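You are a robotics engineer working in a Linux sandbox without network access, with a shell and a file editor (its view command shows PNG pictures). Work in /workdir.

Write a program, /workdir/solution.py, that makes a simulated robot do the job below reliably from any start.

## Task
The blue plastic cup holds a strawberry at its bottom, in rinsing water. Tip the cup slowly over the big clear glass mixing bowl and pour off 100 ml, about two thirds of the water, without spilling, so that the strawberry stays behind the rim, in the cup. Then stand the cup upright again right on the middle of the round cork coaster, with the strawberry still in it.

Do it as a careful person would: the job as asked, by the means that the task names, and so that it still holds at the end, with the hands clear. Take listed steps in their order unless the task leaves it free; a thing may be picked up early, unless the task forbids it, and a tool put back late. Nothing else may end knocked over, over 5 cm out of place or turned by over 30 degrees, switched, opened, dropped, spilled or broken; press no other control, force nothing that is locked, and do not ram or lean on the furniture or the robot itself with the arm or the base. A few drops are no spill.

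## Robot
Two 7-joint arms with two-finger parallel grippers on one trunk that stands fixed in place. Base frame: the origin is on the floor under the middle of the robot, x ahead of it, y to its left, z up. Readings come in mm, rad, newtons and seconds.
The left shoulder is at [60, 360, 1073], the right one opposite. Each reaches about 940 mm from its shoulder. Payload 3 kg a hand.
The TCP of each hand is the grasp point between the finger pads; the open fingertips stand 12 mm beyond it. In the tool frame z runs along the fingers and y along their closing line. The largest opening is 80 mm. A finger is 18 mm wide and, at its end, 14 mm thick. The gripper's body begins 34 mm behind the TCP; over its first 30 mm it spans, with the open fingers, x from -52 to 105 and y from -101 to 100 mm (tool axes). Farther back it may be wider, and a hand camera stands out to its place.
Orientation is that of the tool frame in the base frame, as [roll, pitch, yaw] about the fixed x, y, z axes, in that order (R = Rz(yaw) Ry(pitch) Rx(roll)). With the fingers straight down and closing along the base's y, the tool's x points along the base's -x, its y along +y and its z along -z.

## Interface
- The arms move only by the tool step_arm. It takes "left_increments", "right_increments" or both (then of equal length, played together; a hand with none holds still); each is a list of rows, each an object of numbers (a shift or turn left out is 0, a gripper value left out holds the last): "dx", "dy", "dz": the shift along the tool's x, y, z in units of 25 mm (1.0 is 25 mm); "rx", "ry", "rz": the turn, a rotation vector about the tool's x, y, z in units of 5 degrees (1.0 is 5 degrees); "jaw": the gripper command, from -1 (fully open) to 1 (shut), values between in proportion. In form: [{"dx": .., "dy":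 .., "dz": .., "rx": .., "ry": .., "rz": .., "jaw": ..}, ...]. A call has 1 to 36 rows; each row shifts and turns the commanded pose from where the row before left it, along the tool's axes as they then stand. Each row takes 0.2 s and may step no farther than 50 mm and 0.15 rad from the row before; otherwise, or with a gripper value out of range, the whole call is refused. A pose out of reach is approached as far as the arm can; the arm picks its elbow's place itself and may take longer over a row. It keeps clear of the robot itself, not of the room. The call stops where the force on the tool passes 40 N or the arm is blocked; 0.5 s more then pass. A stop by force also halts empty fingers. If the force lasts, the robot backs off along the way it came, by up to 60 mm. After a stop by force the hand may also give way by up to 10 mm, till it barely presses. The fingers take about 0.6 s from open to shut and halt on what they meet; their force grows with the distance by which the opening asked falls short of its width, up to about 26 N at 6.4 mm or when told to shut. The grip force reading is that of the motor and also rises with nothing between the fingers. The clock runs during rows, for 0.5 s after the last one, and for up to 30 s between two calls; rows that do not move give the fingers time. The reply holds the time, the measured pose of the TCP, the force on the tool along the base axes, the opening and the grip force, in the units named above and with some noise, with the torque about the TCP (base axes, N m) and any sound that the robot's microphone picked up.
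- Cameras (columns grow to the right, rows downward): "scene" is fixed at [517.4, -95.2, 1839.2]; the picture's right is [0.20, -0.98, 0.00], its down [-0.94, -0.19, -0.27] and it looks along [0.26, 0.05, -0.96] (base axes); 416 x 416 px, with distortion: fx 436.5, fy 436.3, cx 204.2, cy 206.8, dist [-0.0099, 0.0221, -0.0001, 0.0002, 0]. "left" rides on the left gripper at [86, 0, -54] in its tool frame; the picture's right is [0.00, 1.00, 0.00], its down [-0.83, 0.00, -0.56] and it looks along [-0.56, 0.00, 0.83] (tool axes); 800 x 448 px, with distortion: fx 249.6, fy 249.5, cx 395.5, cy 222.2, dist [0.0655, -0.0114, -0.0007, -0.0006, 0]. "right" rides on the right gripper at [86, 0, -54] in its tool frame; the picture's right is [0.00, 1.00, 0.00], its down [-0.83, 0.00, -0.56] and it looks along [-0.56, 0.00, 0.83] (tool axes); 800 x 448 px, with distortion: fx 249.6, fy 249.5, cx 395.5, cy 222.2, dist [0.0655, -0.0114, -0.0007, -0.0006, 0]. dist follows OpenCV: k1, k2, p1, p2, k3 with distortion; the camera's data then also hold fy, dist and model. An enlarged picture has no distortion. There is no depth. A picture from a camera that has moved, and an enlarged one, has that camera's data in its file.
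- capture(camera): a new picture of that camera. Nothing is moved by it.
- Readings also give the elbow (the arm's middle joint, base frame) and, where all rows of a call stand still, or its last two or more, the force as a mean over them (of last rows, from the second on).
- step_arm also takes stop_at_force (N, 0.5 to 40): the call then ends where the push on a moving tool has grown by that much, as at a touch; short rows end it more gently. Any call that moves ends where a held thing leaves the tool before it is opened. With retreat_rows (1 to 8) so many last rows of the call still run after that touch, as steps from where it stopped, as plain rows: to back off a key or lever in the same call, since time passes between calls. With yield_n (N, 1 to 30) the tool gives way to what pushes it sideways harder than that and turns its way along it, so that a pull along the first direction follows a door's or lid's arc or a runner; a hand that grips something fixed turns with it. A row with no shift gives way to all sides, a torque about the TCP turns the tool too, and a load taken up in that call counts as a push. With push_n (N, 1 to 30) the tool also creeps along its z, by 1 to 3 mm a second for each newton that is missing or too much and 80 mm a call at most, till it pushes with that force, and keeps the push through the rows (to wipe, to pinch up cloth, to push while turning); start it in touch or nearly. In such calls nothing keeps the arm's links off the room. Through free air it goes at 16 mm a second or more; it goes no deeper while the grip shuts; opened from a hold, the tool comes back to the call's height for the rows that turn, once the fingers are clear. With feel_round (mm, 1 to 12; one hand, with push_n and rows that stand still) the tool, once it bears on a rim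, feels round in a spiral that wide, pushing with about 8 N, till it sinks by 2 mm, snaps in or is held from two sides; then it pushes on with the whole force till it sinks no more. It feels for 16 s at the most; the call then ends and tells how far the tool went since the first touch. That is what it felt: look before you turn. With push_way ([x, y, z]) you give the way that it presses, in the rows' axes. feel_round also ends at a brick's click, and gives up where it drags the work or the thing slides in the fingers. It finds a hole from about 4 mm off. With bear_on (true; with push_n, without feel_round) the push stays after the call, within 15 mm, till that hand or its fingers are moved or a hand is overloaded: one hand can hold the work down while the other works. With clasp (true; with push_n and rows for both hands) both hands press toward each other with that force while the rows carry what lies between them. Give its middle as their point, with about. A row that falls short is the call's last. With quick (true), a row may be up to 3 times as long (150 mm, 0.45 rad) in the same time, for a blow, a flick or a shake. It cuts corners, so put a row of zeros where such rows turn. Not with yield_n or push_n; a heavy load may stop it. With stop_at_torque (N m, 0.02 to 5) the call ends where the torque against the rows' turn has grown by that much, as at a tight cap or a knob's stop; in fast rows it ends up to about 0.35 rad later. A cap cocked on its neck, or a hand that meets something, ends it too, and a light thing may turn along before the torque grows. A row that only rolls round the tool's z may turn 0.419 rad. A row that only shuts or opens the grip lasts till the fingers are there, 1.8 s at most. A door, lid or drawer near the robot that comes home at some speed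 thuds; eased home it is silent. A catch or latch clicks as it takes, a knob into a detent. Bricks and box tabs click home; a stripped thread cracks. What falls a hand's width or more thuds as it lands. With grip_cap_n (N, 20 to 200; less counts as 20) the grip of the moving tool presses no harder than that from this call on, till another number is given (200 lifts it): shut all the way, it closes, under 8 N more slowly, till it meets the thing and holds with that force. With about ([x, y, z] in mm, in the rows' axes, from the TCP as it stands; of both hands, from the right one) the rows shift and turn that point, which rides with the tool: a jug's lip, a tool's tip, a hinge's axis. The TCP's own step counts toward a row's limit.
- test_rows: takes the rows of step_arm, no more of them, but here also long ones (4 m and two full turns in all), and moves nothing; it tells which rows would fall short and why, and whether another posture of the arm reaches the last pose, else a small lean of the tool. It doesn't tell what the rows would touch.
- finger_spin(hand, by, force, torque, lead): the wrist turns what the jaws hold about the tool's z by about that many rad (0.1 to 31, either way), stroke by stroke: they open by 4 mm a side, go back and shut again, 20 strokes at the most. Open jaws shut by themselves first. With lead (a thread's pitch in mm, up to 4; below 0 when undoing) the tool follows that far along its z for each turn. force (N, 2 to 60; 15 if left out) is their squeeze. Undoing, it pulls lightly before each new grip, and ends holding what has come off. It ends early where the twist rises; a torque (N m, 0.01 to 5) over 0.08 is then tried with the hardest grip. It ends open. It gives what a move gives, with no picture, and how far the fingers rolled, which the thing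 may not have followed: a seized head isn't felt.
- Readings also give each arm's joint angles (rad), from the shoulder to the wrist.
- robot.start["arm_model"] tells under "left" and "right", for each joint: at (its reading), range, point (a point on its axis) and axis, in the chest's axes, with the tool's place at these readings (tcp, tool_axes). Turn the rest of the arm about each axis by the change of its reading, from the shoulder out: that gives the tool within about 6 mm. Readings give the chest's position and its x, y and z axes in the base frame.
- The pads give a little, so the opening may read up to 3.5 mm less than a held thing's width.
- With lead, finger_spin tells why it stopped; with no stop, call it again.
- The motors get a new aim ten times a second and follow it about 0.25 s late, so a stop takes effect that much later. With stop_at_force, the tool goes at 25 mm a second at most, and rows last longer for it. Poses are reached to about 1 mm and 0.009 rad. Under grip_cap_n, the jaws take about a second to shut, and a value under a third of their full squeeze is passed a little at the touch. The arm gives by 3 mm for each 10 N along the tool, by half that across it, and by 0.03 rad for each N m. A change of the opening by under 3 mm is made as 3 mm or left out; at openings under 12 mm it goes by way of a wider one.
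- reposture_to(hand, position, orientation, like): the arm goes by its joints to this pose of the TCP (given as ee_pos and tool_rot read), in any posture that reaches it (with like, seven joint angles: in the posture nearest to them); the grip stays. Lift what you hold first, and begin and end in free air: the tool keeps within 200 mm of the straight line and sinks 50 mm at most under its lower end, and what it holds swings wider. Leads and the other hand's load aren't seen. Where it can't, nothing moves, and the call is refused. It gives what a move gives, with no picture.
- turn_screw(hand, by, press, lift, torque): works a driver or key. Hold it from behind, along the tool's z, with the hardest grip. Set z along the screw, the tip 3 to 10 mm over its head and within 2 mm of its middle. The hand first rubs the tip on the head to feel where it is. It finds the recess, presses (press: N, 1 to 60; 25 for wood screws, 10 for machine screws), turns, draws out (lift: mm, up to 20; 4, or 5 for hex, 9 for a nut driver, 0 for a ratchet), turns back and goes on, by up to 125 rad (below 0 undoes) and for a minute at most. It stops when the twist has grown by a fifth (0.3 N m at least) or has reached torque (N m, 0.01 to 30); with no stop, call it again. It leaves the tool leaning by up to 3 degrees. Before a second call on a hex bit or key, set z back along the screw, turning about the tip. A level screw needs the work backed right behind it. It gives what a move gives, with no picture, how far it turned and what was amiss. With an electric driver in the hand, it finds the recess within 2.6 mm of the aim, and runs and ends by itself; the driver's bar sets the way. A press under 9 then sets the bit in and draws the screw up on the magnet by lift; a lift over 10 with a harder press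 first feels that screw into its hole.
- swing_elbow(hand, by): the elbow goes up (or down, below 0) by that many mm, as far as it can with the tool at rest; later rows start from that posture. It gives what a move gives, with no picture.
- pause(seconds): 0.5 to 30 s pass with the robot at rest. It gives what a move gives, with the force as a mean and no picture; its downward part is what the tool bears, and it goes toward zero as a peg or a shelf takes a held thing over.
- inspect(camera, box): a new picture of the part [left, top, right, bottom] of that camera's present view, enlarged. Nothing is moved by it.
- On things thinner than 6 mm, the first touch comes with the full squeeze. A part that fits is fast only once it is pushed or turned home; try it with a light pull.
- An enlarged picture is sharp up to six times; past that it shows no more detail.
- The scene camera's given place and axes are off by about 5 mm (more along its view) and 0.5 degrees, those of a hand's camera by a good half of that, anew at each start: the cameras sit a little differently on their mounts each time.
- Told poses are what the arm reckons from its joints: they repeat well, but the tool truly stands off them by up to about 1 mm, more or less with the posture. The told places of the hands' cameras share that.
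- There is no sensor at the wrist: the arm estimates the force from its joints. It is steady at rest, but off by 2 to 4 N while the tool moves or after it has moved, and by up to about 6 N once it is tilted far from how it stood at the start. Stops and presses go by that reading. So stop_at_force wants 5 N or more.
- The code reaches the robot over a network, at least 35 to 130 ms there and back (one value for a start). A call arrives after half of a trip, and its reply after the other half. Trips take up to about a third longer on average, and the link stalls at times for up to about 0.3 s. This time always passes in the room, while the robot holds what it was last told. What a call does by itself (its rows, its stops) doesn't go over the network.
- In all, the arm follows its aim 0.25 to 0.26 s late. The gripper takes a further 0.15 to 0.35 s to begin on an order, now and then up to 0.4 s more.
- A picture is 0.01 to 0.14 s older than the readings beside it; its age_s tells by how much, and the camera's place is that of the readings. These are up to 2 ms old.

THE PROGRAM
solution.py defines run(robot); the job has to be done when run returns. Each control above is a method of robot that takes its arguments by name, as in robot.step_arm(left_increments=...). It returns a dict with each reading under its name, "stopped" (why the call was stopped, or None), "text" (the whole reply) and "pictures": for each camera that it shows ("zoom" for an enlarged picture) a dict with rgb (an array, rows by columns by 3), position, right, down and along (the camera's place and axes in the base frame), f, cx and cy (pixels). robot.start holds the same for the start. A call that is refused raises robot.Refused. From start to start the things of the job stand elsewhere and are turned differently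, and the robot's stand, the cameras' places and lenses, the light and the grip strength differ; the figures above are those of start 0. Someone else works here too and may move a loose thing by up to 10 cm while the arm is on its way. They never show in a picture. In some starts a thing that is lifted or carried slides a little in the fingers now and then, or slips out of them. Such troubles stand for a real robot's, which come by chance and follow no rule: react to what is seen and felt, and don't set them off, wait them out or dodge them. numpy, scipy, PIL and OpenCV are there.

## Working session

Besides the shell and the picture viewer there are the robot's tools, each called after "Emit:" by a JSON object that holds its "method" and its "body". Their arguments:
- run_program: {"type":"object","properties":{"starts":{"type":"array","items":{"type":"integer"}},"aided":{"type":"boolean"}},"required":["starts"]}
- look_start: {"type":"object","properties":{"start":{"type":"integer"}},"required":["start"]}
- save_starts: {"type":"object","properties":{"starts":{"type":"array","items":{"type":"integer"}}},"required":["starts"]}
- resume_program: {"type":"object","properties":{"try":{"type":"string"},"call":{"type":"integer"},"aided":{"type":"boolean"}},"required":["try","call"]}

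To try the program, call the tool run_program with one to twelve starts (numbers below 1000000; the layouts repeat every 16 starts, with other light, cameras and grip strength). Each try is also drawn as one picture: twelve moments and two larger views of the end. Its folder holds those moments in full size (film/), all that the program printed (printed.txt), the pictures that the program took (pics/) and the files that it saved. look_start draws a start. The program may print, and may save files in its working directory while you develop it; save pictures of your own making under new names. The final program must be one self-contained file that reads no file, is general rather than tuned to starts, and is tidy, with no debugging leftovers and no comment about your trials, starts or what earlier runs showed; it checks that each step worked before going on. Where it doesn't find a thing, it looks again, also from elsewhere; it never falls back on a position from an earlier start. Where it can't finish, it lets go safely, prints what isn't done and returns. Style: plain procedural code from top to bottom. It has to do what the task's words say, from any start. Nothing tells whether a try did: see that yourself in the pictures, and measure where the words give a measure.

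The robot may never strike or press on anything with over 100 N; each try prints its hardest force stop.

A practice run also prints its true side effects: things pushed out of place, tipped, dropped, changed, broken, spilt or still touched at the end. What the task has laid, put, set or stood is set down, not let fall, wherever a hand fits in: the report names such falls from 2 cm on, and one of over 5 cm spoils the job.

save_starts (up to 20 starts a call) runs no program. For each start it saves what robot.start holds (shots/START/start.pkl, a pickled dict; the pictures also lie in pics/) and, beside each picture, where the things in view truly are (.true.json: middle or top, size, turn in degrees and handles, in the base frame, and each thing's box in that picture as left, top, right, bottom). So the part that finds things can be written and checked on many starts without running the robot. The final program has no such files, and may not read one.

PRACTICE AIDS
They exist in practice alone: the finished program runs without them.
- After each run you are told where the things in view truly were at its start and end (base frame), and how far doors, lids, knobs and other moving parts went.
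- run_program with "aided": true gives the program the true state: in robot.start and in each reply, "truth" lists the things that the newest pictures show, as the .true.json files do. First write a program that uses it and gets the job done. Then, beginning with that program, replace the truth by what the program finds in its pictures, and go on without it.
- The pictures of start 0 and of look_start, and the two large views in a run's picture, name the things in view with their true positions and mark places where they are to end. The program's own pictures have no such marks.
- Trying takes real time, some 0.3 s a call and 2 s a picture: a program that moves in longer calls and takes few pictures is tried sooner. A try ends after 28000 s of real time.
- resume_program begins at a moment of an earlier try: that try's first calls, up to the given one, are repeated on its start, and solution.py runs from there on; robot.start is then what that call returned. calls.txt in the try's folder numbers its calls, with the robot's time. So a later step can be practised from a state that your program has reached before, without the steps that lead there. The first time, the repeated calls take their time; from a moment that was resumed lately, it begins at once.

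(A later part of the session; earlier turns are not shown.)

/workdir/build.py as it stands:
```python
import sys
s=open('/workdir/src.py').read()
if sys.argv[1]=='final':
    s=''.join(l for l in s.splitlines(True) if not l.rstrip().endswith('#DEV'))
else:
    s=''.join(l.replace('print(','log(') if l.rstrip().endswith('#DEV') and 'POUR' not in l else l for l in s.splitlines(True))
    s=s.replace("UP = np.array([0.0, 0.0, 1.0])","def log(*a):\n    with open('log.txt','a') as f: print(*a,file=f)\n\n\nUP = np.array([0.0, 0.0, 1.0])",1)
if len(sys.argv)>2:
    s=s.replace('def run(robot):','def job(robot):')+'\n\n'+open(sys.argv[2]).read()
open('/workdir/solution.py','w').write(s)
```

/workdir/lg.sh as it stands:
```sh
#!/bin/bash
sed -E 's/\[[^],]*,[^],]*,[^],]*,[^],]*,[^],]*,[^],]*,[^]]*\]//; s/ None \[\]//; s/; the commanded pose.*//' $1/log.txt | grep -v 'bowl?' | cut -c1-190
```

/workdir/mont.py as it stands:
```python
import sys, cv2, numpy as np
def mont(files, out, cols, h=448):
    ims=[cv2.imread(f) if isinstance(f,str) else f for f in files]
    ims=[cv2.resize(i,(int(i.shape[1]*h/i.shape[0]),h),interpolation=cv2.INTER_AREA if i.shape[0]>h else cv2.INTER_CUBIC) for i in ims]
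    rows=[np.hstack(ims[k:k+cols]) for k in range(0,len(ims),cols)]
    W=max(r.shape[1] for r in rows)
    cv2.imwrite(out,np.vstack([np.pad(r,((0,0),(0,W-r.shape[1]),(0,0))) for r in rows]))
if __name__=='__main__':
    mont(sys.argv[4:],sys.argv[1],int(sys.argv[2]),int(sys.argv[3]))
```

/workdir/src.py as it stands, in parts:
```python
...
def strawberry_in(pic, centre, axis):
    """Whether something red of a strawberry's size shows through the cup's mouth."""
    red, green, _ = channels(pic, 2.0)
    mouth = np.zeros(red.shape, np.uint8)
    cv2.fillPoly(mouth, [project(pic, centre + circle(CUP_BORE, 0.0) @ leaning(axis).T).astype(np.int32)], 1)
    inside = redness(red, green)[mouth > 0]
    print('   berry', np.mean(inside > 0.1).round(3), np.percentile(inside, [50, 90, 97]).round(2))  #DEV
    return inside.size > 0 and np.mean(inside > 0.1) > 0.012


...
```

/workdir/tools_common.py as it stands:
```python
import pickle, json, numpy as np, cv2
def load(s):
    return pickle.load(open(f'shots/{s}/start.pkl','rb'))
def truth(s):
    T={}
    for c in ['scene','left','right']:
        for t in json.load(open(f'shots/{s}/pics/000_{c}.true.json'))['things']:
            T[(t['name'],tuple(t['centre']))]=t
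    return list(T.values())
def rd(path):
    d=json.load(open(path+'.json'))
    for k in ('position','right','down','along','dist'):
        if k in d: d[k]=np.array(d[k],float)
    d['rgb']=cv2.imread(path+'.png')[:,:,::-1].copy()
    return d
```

Emit:
{"method": "run_program", "body": {"starts": [2003,2004,2008,2011], "aided": true}}

```text
start 2003: the program ran to its end; ended at 94 s after 104 calls; force stops 0; side effects: spilled 120 ml or g; something was spilt; picture: runs/030_start2003/film.png
truly, at the start (base frame, mm): plastic cup middle [700.0, -90.0, 895.0], turned 180.0 degrees; glass mixing bowl middle [919.0, -30.0, 894.0], turned -8.0 degrees; table card stand middle [625.0, -490.0, 891.0], turned 140.0 degrees; cork coaster middle [700.0, -90.0, 853.0], turned 180.0 degrees; wooden spatula middle [682.0, 274.0, 864.0], turned -4.0 degrees; wooden spatula middle [698.0, 330.0, 864.0], turned -8.0 degrees; utensil tray middle [710.0, 297.0, 854.0], turned -6.0 degrees; class sign middle [799.0, -572.0, 1007.0], turned 141.0 degrees
truly, at the end (base frame, mm): plastic cup middle [696.0, -86.0, 895.0], turned 172.0 degrees; glass mixing bowl middle [919.0, -30.0, 894.0], turned -8.0 degrees; strawberry middle [703.0, -84.0, 870.0], turned -53.0 degrees; cork coaster middle [698.0, -86.0, 853.0], turned -180.0 degrees; wooden spatula middle [682.0, 274.0, 864.0], turned -4.0 degrees; utensil tray middle [710.0, 297.0, 854.0], turned -6.0 degrees; wooden spatula middle [698.0, 330.0, 864.0], turned -8.0 degrees; table card stand middle [625.0, -490.0, 891.0], turned 140.0 degrees; class sign middle [799.0, -572.0, 1007.0], turned 141.0 degrees
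truly, parts that move: top mould drawer slides from 0 (shut) to 240 (open) mm: 0 at the start, 0 to 0 on the way, 0 at the end; middle hob power key slides from 0 (shut) to 2 (open) mm: -0 at the start, -0 to -0 on the way, -0 at the end
The cup slipped out of the fingers; water may have been spilt.
POUR first 69.8 last 68.6 steepest 68.8 room 172.2 held back 1.6 poured 102.4
Poured 102 ml.

start 2004: the program ran to its end; ended at 71 s after 75 calls; force stops 0; side effects: spilled 100 ml or g; something was spilt; picture: runs/030_start2004/film.png
truly, at the start (base frame, mm): plastic cup middle [700.0, -140.0, 895.0], turned 180.0 degrees; glass mixing bowl middle [915.0, -76.0, 894.0], turned -116.0 degrees; table card stand middle [625.0, -540.0, 891.0], turned 140.0 degrees; wooden spatula middle [682.0, 224.0, 864.0], turned -4.0 degrees
truly, at the end (base frame, mm): plastic cup middle [701.0, -141.0, 895.0], turned 180.0 degrees; glass mixing bowl middle [915.0, -76.0, 894.0], turned -116.0 degrees; strawberry middle [701.0, -133.0, 870.0], turned 143.0 degrees; cork coaster middle [700.0, -140.0, 853.0], turned 180.0 degrees; wooden spatula middle [682.0, 224.0, 864.0], turned -4.0 degrees; utensil tray middle [710.0, 246.0, 854.0], turned -6.0 degrees; wooden spatula middle [698.0, 280.0, 864.0], turned -8.0 degrees; table card stand middle [625.0, -540.0, 891.0], turned 140.0 degrees; class sign middle [799.0, -623.0, 1007.0], turned 140.0 degrees
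truly, parts that move: top mould drawer slides from 0 (shut) to 240 (open) mm: 0 at the start, 0 to 0 on the way, 0 at the end; middle hob power key slides from 0 (shut) to 2 (open) mm: -0 at the start, -0 to -0 on the way, -0 at the end
POUR first 48.3 last 61.3 steepest 61.1 room 147.6 held back 3.8 poured 99.3
Poured 99 ml.

start 2008: the program ran to its end; ended at 71 s after 75 calls; force stops 0; side effects: spilled 98 ml or g; something was spilt; picture: runs/030_start2008/film.png
truly, at the start (base frame, mm): plastic cup middle [700.0, -90.0, 895.0], turned 180.0 degrees; glass mixing bowl middle [911.0, -17.0, 894.0], turned -6.0 degrees; table card stand middle [625.0, -490.0, 891.0], turned 140.0 degrees; wooden spatula middle [682.0, 274.0, 864.0], turned -4.0 degrees; wooden spatula middle [698.0, 330.0, 864.0], turned -8.0 degrees; utensil tray middle [710.0, 297.0, 854.0], turned -6.0 degrees
truly, at the end (base frame, mm): plastic cup middle [700.0, -91.0, 895.0], turned 178.0 degrees; glass mixing bowl middle [911.0, -17.0, 894.0], turned -6.0 degrees; cork coaster middle [700.0, -90.0, 853.0], turned 180.0 degrees; wooden spatula middle [682.0, 274.0, 864.0], turned -4.0 degrees; utensil tray middle [710.0, 297.0, 854.0], turned -6.0 degrees; wooden spatula middle [698.0, 330.0, 864.0], turned -8.0 degrees; table card stand middle [625.0, -490.0, 891.0], turned 140.0 degrees; class sign middle [799.0, -572.0, 1007.0], turned 141.0 degrees
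truly, parts that move: middle hob power key slides from 0 (shut) to 2 (open) mm: -0 at the start, -0 to -0 on the way, -0 at the end
POUR first 47.8 last 61.1 steepest 60.8 room 144.3 held back 5.9 poured 96.5
Poured 96 ml.

start 2011: the program ran to its end; ended at 74 s after 77 calls; force stops 0; side effects: spilled 96 ml or g; something was spilt; picture: runs/030_start2011/film.png
truly, at the start (base frame, mm): plastic cup middle [700.0, -90.0, 895.0], turned 180.0 degrees; glass mixing bowl middle [904.0, 7.0, 894.0], turned -1.0 degrees; wooden spatula middle [682.0, 274.0, 864.0], turned -4.0 degrees; wooden spatula middle [698.0, 330.0, 864.0], turned -8.0 degrees; table card stand middle [625.0, -490.0, 891.0], turned 140.0 degrees; utensil tray middle [710.0, 297.0, 854.0], turned -6.0 degrees; cork coaster middle [700.0, -90.0, 853.0], turned 180.0 degrees; class sign middle [799.0, -572.0, 1007.0], turned 141.0 degrees
truly, at the end (base frame, mm): plastic cup middle [700.0, -91.0, 895.0], turned 171.0 degrees; glass mixing bowl middle [904.0, 7.0, 894.0], turned -1.0 degrees; cork coaster middle [700.0, -90.0, 853.0], turned -180.0 degrees; wooden spatula middle [682.0, 274.0, 864.0], turned -4.0 degrees; utensil tray middle [710.0, 297.0, 854.0], turned -6.0 degrees; wooden spatula middle [698.0, 330.0, 864.0], turned -8.0 degrees; table card stand middle [625.0, -490.0, 891.0], turned 140.0 degrees; class sign middle [799.0, -572.0, 1007.0], turned 141.0 degrees
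truly, parts that move: top mould drawer slides from 0 (shut) to 240 (open) mm: 0 at the start, 0 to 0 on the way, 0 at the end; middle hob power key slides from 0 (shut) to 2 (open) mm: -0 at the start, -0 to -0 on the way, -0 at the end
POUR first 46.6 last 60.7 steepest 60.8 room 142.9 held back 7.3 poured 96.3
Poured 96 ml.
```

```bash
cd /workdir && ./lg.sh runs/030_start2003 | cut -c1-170 | head -34; for s in 2004 2008 2011; do grep -hE "berry|level|off middle" runs/030_start$s/log.txt | tr '\n' ';' | sed 's/  */ /g'; echo; done
```

```text
   cup scene [693.4 -85.  941.8] 0.97
  t 4.0 left [ 740.6  177.9 1185.7] [-0.1  0.1 -0.8]  80.2 [-0.6, -0.4, 0.8]
   cup left [701.6 -87.  937.9] 0.99
   coaster left [701.  -80.  859.9] [700.8 -86.6 859.4] 0.71
   cup over it [700.9 -86.8 937.5] 0.99
  t 10.9 right [ 643.5 -184.1 1013.4] [ 0.1 -0.2 -0.5]  80.2 [-3.2, 1.0, -1.2]
   cup right [699.6 -88.5 937.5] 0.98
  t 12.7 right [ 654.6 -163.   903.5] [ 0.2  1.  -0. ]  80.2 [-2.0, 2.4, 0.7]
   cup right [700.3 -88.7 938. ] 0.99
   camera error [-2.2 -0.  -0.4] [12.2 11.9]
  t 14.0 right [ 673.2 -134.8  904.8] [ 0.1 -0.7  0.8]  80.2 [-0.5, 0.8, -0.7]
   cup right [700.1 -88.7 937.4] 0.99
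  t 16.1 right [698.3 -91.6 900.1] [ 0.2  0.3 -1.2]  80.2 [-2.8, 1.9, -0.2]
   grip [ -3.2  -0.2 -37.6] [-0.1  0.1  0. ] 0.9 lean 0.2
   shut 63.8 23.5
  t 20.4 right [698.  -92.3 997.5] [-0.3 -0.4  0.2]  63.8 [-2.3, 0.9, -2.3]
   grip [ -3.8  -0.1 -36.8] [-0.1  0.1  0. ] 0.92 lean 0.1
  t 24.3 right [ 775.7 -170.7  999.6] [-127.4  127.3   -3.6]  0.0 [-2.1, 0.5, -0.4] stopped in row 9 (right hand): the held thing left the tool
  t 27.4 right [ 735.4 -222.6 1007.7] [-0.  -0.9  0.1]  80.2 [-2.6, 0.9, -0.9]
  t 29.2 right [ 723.5 -237.4 1137.3] [ 0.5  0.9 -0.4]  80.2 [-1.2, 1.2, 0.6]
   cup left [ 709.9 -143.7  936.2] 0.78
   coaster left [699.5 -83.  859.9] [699.7 -85.7 858.7] 0.74
   cup over it [ 710.2 -143.7  936. ] 0.77
   off middle 58.155757219059545
  t 31.8 right [ 644.1 -235.7 1022.1] [-0.1 -0.1 -0.1]  80.2 [-2.4, 2.1, 1.0]
   cup right [ 708.3 -146.3  935.6] 0.87
  t 33.7 right [ 657.1 -217.4  911.9] [-0.   0.5  0.3]  80.2 [-1.4, 0.8, -1.1]
   cup right [ 709.  -146.9  936. ] 0.89
   camera error [-1.8  0.2 -0.4] [11.9 11.5]
  t 35.1 right [ 677.7 -190.2  911.8] [-0.5 -0.2 -0.2]  80.2 [-2.5, 1.6, -0.9]
   cup right [ 709.3 -147.2  936. ] 0.79
  t 37.2 right [ 707.3 -150.   910.3] [-0.1  0.2  0. ]  80.2 [-3.3, 2.4, -1.2]
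   grip [ -5.5   2.9 -25.8] [-10.1   5.2   2.1] 0.92 lean 11.1
   shut 65.0 23.5
 level 14.8 score 0.135 rival 0.011 room 48.3; level 14.8 score 0.135 rival 0.011 room 48.3; level 51.1 score 0.064 rival 0.013 room 147.9; level 50.8 score 0.068 rival 0.014 room 147.2; berry 0.042 [-0.08 0.05 0.11]; off middle 1.066037070622887;
 level 14.6 score 0.139 rival 0.005 room 47.7; level 14.7 score 0.138 rival 0.005 room 48.0; level 49.6 score 0.086 rival 0.014 room 144.3; level 49.6 score 0.089 rival 0.016 room 144.3; berry 0.018 [-0.09 0.03 0.09]; off middle 1.0039985982250652;
 level 14.1 score 0.081 rival 0.006 room 46.1; level 14.4 score 0.129 rival 0.007 room 47.0; level 49.0 score 0.079 rival 0.011 room 142.9; level 49.0 score 0.081 rival 0.011 room 142.9; berry 0.026 [-0.08 0.04 0.1 ]; off middle 0.8941040866722239;
```

```bash
cd /workdir && cat > t7.py <<'E'
import glob,re,sys,numpy as np,cv2
from tools_common import rd
from mont import mont
ims=[]
for r in ['030_start2008','030_start2011','030_start2004','030_start2003']:
    P=sorted(glob.glob(f'runs/{r}/pics/*.png'))
    zs=[i for i,p in enumerate(P) if 'zoom' in p and 'right' in P[i+1:i+2].__repr__() and 'zoom' in P[i-1]]
    p=P[zs[-1]+1]; print(p)
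    pic=rd(p[:-4]); im=pic['rgb'][:,:,::-1].copy()
    red,green,blue=cv2.split(cv2.GaussianBlur(pic['rgb'].astype(np.float32),(0,0),2.0))
    m=((red-green)/(red+green+40)>0.1).astype(np.uint8)
    cs,_=cv2.findContours(m,cv2.RETR_LIST,cv2.CHAIN_APPROX_NONE); cv2.drawContours(im,cs,-1,(0,255,0),1)
    ims.append(im[130:,200:600])
mont(ims,'m.png',4,260)
E
python3 t7.py
```

```text
runs/030_start2008/pics/059_right.png
runs/030_start2011/pics/060_right.png
runs/030_start2004/pics/059_right.png
runs/030_start2003/pics/090_right.png
```

View /workdir/m.png

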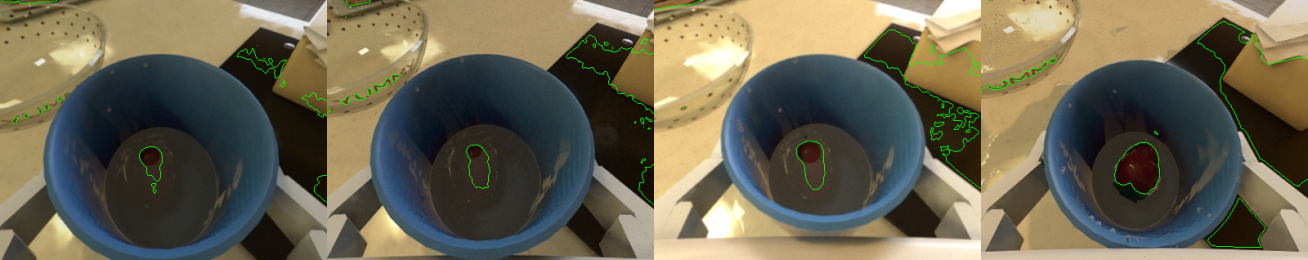

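```bash
cd /workdir && sed -i 's/np.mean(inside > 0.1) > 0.012/np.mean(inside > 0.08) > 0.012/; s/np.mean(inside > 0.1).round/np.mean(inside > 0.08).round/' src.py && grep -n "inside > " src.py && python3 build.py dev
```

```text
351:    print('   berry', np.mean(inside > 0.08).round(3), np.percentile(inside, [50, 90, 97]).round(2))  #DEV
352:    return inside.size > 0 and np.mean(inside > 0.08) > 0.012
```

Emit:
{"method": "run_program", "body": {"starts": [2001,2002,2003,2010,3102,3104,4,11,22,25], "aided": true}}

```text
start 2001: the program ran to its end; ended at 73 s after 76 calls; force stops 0; side effects: none; picture: runs/031_start2001/film.png
truly, at the start (base frame, mm): plastic cup middle [700.0, -140.0, 895.0], turned 180.0 degrees; glass mixing bowl middle [917.0, -33.0, 894.0], turned -15.0 degrees; table card stand middle [625.0, -540.0, 891.0], turned 140.0 degrees
truly, at the end (base frame, mm): plastic cup middle [700.0, -140.0, 895.0], turned 168.0 degrees; glass mixing bowl middle [917.0, -33.0, 894.0], turned -15.0 degrees; strawberry middle [706.0, -133.0, 870.0], turned 60.0 degrees; cork coaster middle [700.0, -140.0, 853.0], turned 180.0 degrees; wooden spatula middle [682.0, 224.0, 864.0], turned -4.0 degrees; utensil tray middle [710.0, 246.0, 854.0], turned -6.0 degrees; wooden spatula middle [698.0, 280.0, 864.0], turned -8.0 degrees; table card stand middle [625.0, -540.0, 891.0], turned 140.0 degrees; class sign middle [799.0, -623.0, 1007.0], turned 140.0 degrees
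truly, parts that move: top mould drawer slides from 0 (shut) to 240 (open) mm: 0 at the start, 0 to 0 on the way, 0 at the end
POUR first 47.7 last 61.1 steepest 61.0 room 145.5 held back 5.5 poured 97.9
Poured 98 ml.

start 2002: the program ran to its end; ended at 72 s after 78 calls; force stops 0; side effects: none; picture: runs/031_start2002/film.png
truly, at the start (base frame, mm): plastic cup middle [700.0, -190.0, 895.0], turned 180.0 degrees; glass mixing bowl middle [904.0, -97.0, 894.0], turned 91.0 degrees; cork coaster middle [700.0, -190.0, 853.0], turned 180.0 degrees; wooden spatula middle [682.0, 174.0, 864.0], turned -4.0 degrees
truly, at the end (base frame, mm): plastic cup middle [700.0, -191.0, 895.0], turned 168.0 degrees; glass mixing bowl middle [904.0, -97.0, 894.0], turned 91.0 degrees; strawberry middle [702.0, -190.0, 870.0], turned -164.0 degrees; cork coaster middle [700.0, -190.0, 853.0], turned -180.0 degrees; wooden spatula middle [682.0, 174.0, 864.0], turned -4.0 degrees; utensil tray middle [710.0, 197.0, 854.0], turned -6.0 degrees; wooden spatula middle [698.0, 230.0, 864.0], turned -8.0 degrees; table card stand middle [625.0, -590.0, 891.0], turned 140.0 degrees; class sign middle [799.0, -672.0, 1007.0], turned 141.0 degrees
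truly, parts that move: top mould drawer slides from 0 (shut) to 240 (open) mm: 0 at the start, 0 to 0 on the way, 0 at the end
POUR first 48.3 last 61.3 steepest 61.2 room 148.5 held back 3.0 poured 100.3
Poured 100 ml.

start 2003: the program ran to its end; ended at 142 s after 161 calls; force stops 0; side effects: spilled 40 ml or g; something was spilt; picture: runs/031_start2003/film.png
truly, at the start (base frame, mm): plastic cup middle [700.0, -90.0, 895.0], turned 180.0 degrees; glass mixing bowl middle [919.0, -30.0, 894.0], turned -8.0 degrees; table card stand middle [625.0, -490.0, 891.0], turned 140.0 degrees; cork coaster middle [700.0, -90.0, 853.0], turned 180.0 degrees; wooden spatula middle [682.0, 274.0, 864.0], turned -4.0 degrees; wooden spatula middle [698.0, 330.0, 864.0], turned -8.0 degrees; utensil tray middle [710.0, 297.0, 854.0], turned -6.0 degrees; class sign middle [799.0, -572.0, 1007.0], turned 141.0 degrees
truly, at the end (base frame, mm): plastic cup middle [719.0, -84.0, 895.0], turned 144.0 degrees; glass mixing bowl middle [919.0, -30.0, 894.0], turned -8.0 degrees; strawberry middle [723.0, -71.0, 877.0], turned 6.0 degrees; cork coaster middle [720.0, -83.0, 853.0], turned -173.0 degrees; wooden spatula middle [682.0, 274.0, 864.0], turned -4.0 degrees; utensil tray middle [710.0, 297.0, 854.0], turned -6.0 degrees; wooden spatula middle [698.0, 330.0, 864.0], turned -8.0 degrees; table card stand middle [625.0, -490.0, 891.0], turned 140.0 degrees; class sign middle [799.0, -572.0, 1007.0], turned 141.0 degrees
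truly, parts that move: top mould drawer slides from 0 (shut) to 240 (open) mm: 0 at the start, 0 to 0 on the way, 0 at the end
The cup slipped out of the fingers; water may have been spilt.
The cup slipped out of the fingers; water may have been spilt.
The cup slipped out of the fingers; water may have been spilt.
The cup slipped out of the fingers; water may have been spilt.
POUR first 87.4 last 72.0 steepest 71.8 room 183.2 held back -1.9 poured 95.8
Poured 96 ml.

start 2010: the program ran to its end; ended at 72 s after 76 calls; force stops 0; side effects: none; picture: runs/031_start2010/film.png
truly, at the start (base frame, mm): plastic cup middle [700.0, -140.0, 895.0], turned 180.0 degrees; glass mixing bowl middle [910.0, -34.0, 894.0], turned -8.0 degrees; cork coaster middle [700.0, -140.0, 853.0], turned 180.0 degrees; table card stand middle [625.0, -540.0, 891.0], turned 140.0 degrees; wooden spatula middle [682.0, 224.0, 864.0], turned -4.0 degrees
truly, at the end (base frame, mm): plastic cup middle [700.0, -141.0, 895.0], turned 169.0 degrees; glass mixing bowl middle [910.0, -34.0, 894.0], turned -8.0 degrees; strawberry middle [706.0, -135.0, 870.0], turned -141.0 degrees; cork coaster middle [700.0, -140.0, 853.0], turned 180.0 degrees; wooden spatula middle [682.0, 224.0, 864.0], turned -4.0 degrees; utensil tray middle [710.0, 247.0, 854.0], turned -6.0 degrees; wooden spatula middle [698.0, 280.0, 864.0], turned -8.0 degrees; table card stand middle [625.0, -540.0, 891.0], turned 140.0 degrees; class sign middle [799.0, -622.0, 1007.0], turned 141.0 degrees
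truly, parts that move: top mould drawer slides from 0 (shut) to 240 (open) mm: 0 at the start, 0 to 0 on the way, 0 at the end
POUR first 47.4 last 61.0 steepest 60.8 room 147.2 held back 2.9 poured 99.9
Poured 100 ml.

start 3102: the program ran to its end; ended at 70 s after 77 calls; force stops 0; side effects: none; picture: runs/031_start3102/film.png
truly, at the start (base frame, mm): plastic cup middle [700.0, -140.0, 895.0], turned 180.0 degrees; glass mixing bowl middle [903.0, -62.0, 894.0], turned -13.0 degrees; wooden spatula middle [682.0, 224.0, 864.0], turned -4.0 degrees; wooden spatula middle [698.0, 280.0, 864.0], turned -8.0 degrees; utensil tray middle [710.0, 247.0, 854.0], turned -6.0 degrees
truly, at the end (base frame, mm): plastic cup middle [700.0, -141.0, 895.0], turned 169.0 degrees; glass mixing bowl middle [903.0, -62.0, 894.0], turned -13.0 degrees; cork coaster middle [700.0, -140.0, 853.0], turned -180.0 degrees; wooden spatula middle [682.0, 224.0, 864.0], turned -4.0 degrees; utensil tray middle [710.0, 247.0, 854.0], turned -6.0 degrees; wooden spatula middle [698.0, 280.0, 864.0], turned -8.0 degrees; table card stand middle [625.0, -540.0, 891.0], turned 140.0 degrees; class sign middle [799.0, -622.0, 1007.0], turned 141.0 degrees
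truly, parts that move: top mould drawer slides from 0 (shut) to 240 (open) mm: 0 at the start, 0 to 0 on the way, 0 at the end
POUR first 47.0 last 60.9 steepest 60.5 room 144.0 held back 5.5 poured 96.9
Poured 97 ml.

start 3104: the program ran to its end; ended at 66 s after 75 calls; force stops 0; side effects: none; picture: runs/031_start3104/film.png
truly, at the start (base frame, mm): plastic cup middle [700.0, -90.0, 895.0], turned 180.0 degrees; glass mixing bowl middle [907.0, -19.0, 894.0], turned -86.0 degrees; table card stand middle [625.0, -490.0, 891.0], turned 140.0 degrees; wooden spatula middle [682.0, 274.0, 864.0], turned -4.0 degrees; cork coaster middle [700.0, -90.0, 853.0], turned 180.0 degrees
truly, at the end (base frame, mm): plastic cup middle [700.0, -90.0, 895.0], turned 180.0 degrees; glass mixing bowl middle [907.0, -19.0, 894.0], turned -86.0 degrees; strawberry middle [704.0, -89.0, 870.0], turned -131.0 degrees; cork coaster middle [700.0, -90.0, 853.0], turned 180.0 degrees; wooden spatula middle [682.0, 274.0, 864.0], turned -4.0 degrees; utensil tray middle [710.0, 297.0, 854.0], turned -6.0 degrees; wooden spatula middle [698.0, 330.0, 864.0], turned -8.0 degrees; table card stand middle [625.0, -490.0, 891.0], turned 140.0 degrees; class sign middle [799.0, -572.0, 1007.0], turned 141.0 degrees
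POUR first 48.3 last 61.3 steepest 61.3 room 145.5 held back 6.3 poured 97.2
Poured 97 ml.

start 4: the program ran to its end; ended at 120 s after 138 calls; force stops 0; side effects: none; picture: runs/031_start4/film.png
truly, at the start (base frame, mm): plastic cup middle [700.0, -140.0, 895.0], turned 180.0 degrees; glass mixing bowl middle [915.0, -76.0, 894.0], turned -116.0 degrees; wooden spatula middle [682.0, 224.0, 864.0], turned -4.0 degrees; wooden spatula middle [698.0, 280.0, 864.0], turned -8.0 degrees; utensil tray middle [710.0, 246.0, 854.0], turned -6.0 degrees
truly, at the end (base frame, mm): plastic cup middle [700.0, -141.0, 895.0], turned 168.0 degrees; glass mixing bowl middle [915.0, -76.0, 894.0], turned -116.0 degrees; strawberry middle [701.0, -134.0, 870.0], turned -99.0 degrees; cork coaster middle [700.0, -140.0, 853.0], turned 180.0 degrees; wooden spatula middle [682.0, 224.0, 864.0], turned -4.0 degrees; utensil tray middle [710.0, 246.0, 854.0], turned -6.0 degrees; wooden spatula middle [698.0, 280.0, 864.0], turned -8.0 degrees; table card stand middle [625.0, -540.0, 891.0], turned 140.0 degrees; class sign middle [799.0, -623.0, 1007.0], turned 140.0 degrees
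The cup slipped out of the fingers; water may have been spilt.
POUR first 47.7 last 61.1 steepest 61.0 room 145.9 held back 5.2 poured 98.2
Poured 98 ml.

start 11: the program ran to its end; ended at 74 s after 78 calls; force stops 0; side effects: none; picture: runs/031_start11/film.png
truly, at the start (base frame, mm): plastic cup middle [700.0, -90.0, 895.0], turned 180.0 degrees; glass mixing bowl middle [904.0, 7.0, 894.0], turned -1.0 degrees; wooden spatula middle [682.0, 274.0, 864.0], turned -4.0 degrees; wooden spatula middle [698.0, 330.0, 864.0], turned -8.0 degrees; utensil tray middle [710.0, 296.0, 854.0], turned -6.0 degrees; cork coaster middle [700.0, -90.0, 853.0], turned 180.0 degrees
truly, at the end (base frame, mm): plastic cup middle [699.0, -91.0, 895.0], turned 173.0 degrees; glass mixing bowl middle [904.0, 7.0, 894.0], turned -1.0 degrees; strawberry middle [700.0, -87.0, 870.0], turned -96.0 degrees; cork coaster middle [700.0, -90.0, 853.0], turned -180.0 degrees; wooden spatula middle [682.0, 274.0, 864.0], turned -4.0 degrees; utensil tray middle [710.0, 296.0, 854.0], turned -6.0 degrees; wooden spatula middle [698.0, 330.0, 864.0], turned -8.0 degrees; table card stand middle [625.0, -490.0, 891.0], turned 140.0 degrees; class sign middle [799.0, -573.0, 1007.0], turned 140.0 degrees
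truly, parts that move: top mould drawer slides from 0 (shut) to 240 (open) mm: 0 at the start, 0 to 0 on the way, 0 at the end
POUR first 47.0 last 60.9 steepest 60.7 room 147.0 held back 2.9 poured 99.9
Poured 100 ml.

start 22: the program ran to its end; ended at 94 s after 101 calls; force stops 0; side effects: spilled 11 ml or g; something was spilt; picture: runs/031_start22/film.png
truly, at the start (base frame, mm): plastic cup middle [700.0, -140.0, 895.0], turned 180.0 degrees; glass mixing bowl middle [919.0, -59.0, 894.0], turned 104.0 degrees; wooden spatula middle [682.0, 224.0, 864.0], turned -4.0 degrees; wooden spatula middle [698.0, 280.0, 864.0], turned -8.0 degrees; utensil tray middle [710.0, 247.0, 854.0], turned -6.0 degrees; table card stand middle [625.0, -540.0, 891.0], turned 140.0 degrees; cork coaster middle [700.0, -140.0, 853.0], turned 180.0 degrees
truly, at the end (base frame, mm): plastic cup middle [700.0, -141.0, 895.0], turned -155.0 degrees; glass mixing bowl middle [920.0, -58.0, 894.0], turned 104.0 degrees; strawberry middle [697.0, -131.0, 872.0], turned -93.0 degrees; cork coaster middle [700.0, -140.0, 853.0], turned 180.0 degrees; wooden spatula middle [682.0, 224.0, 864.0], turned -4.0 degrees; utensil tray middle [710.0, 247.0, 854.0], turned -6.0 degrees; wooden spatula middle [698.0, 280.0, 864.0], turned -8.0 degrees; table card stand middle [625.0, -540.0, 891.0], turned 140.0 degrees; class sign middle [799.0, -622.0, 1007.0], turned 141.0 degrees
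truly, parts that move: top mould drawer slides from 0 (shut) to 240 (open) mm: 0 at the start, 0 to 0 on the way, 0 at the end
The cup slipped out of the fingers; water may have been spilt.
POUR first 63.9 last 66.4 steepest 66.4 room 163.9 held back 3.6 poured 100.1
Poured 100 ml.

start 25: the program ran to its end; ended at 70 s after 76 calls; force stops 0; side effects: none; picture: runs/031_start25/film.png
truly, at the start (base frame, mm): plastic cup middle [700.0, -90.0, 895.0], turned 180.0 degrees; glass mixing bowl middle [917.0, -13.0, 894.0], turned 93.0 degrees; cork coaster middle [700.0, -90.0, 853.0], turned 180.0 degrees; wooden spatula middle [682.0, 274.0, 864.0], turned -4.0 degrees; table card stand middle [625.0, -490.0, 891.0], turned 140.0 degrees
truly, at the end (base frame, mm): plastic cup middle [700.0, -91.0, 895.0], turned 174.0 degrees; glass mixing bowl middle [917.0, -13.0, 894.0], turned 94.0 degrees; strawberry middle [698.0, -81.0, 871.0], turned 113.0 degrees; cork coaster middle [700.0, -90.0, 853.0], turned -180.0 degrees; wooden spatula middle [682.0, 274.0, 864.0], turned -4.0 degrees; utensil tray middle [710.0, 297.0, 854.0], turned -6.0 degrees; wooden spatula middle [698.0, 330.0, 864.0], turned -8.0 degrees; table card stand middle [625.0, -490.0, 891.0], turned 140.0 degrees; class sign middle [799.0, -572.0, 1007.0], turned 141.0 degrees
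POUR first 47.7 last 61.1 steepest 61.2 room 144.8 held back 6.9 poured 97.1
Poured 97 ml.
```

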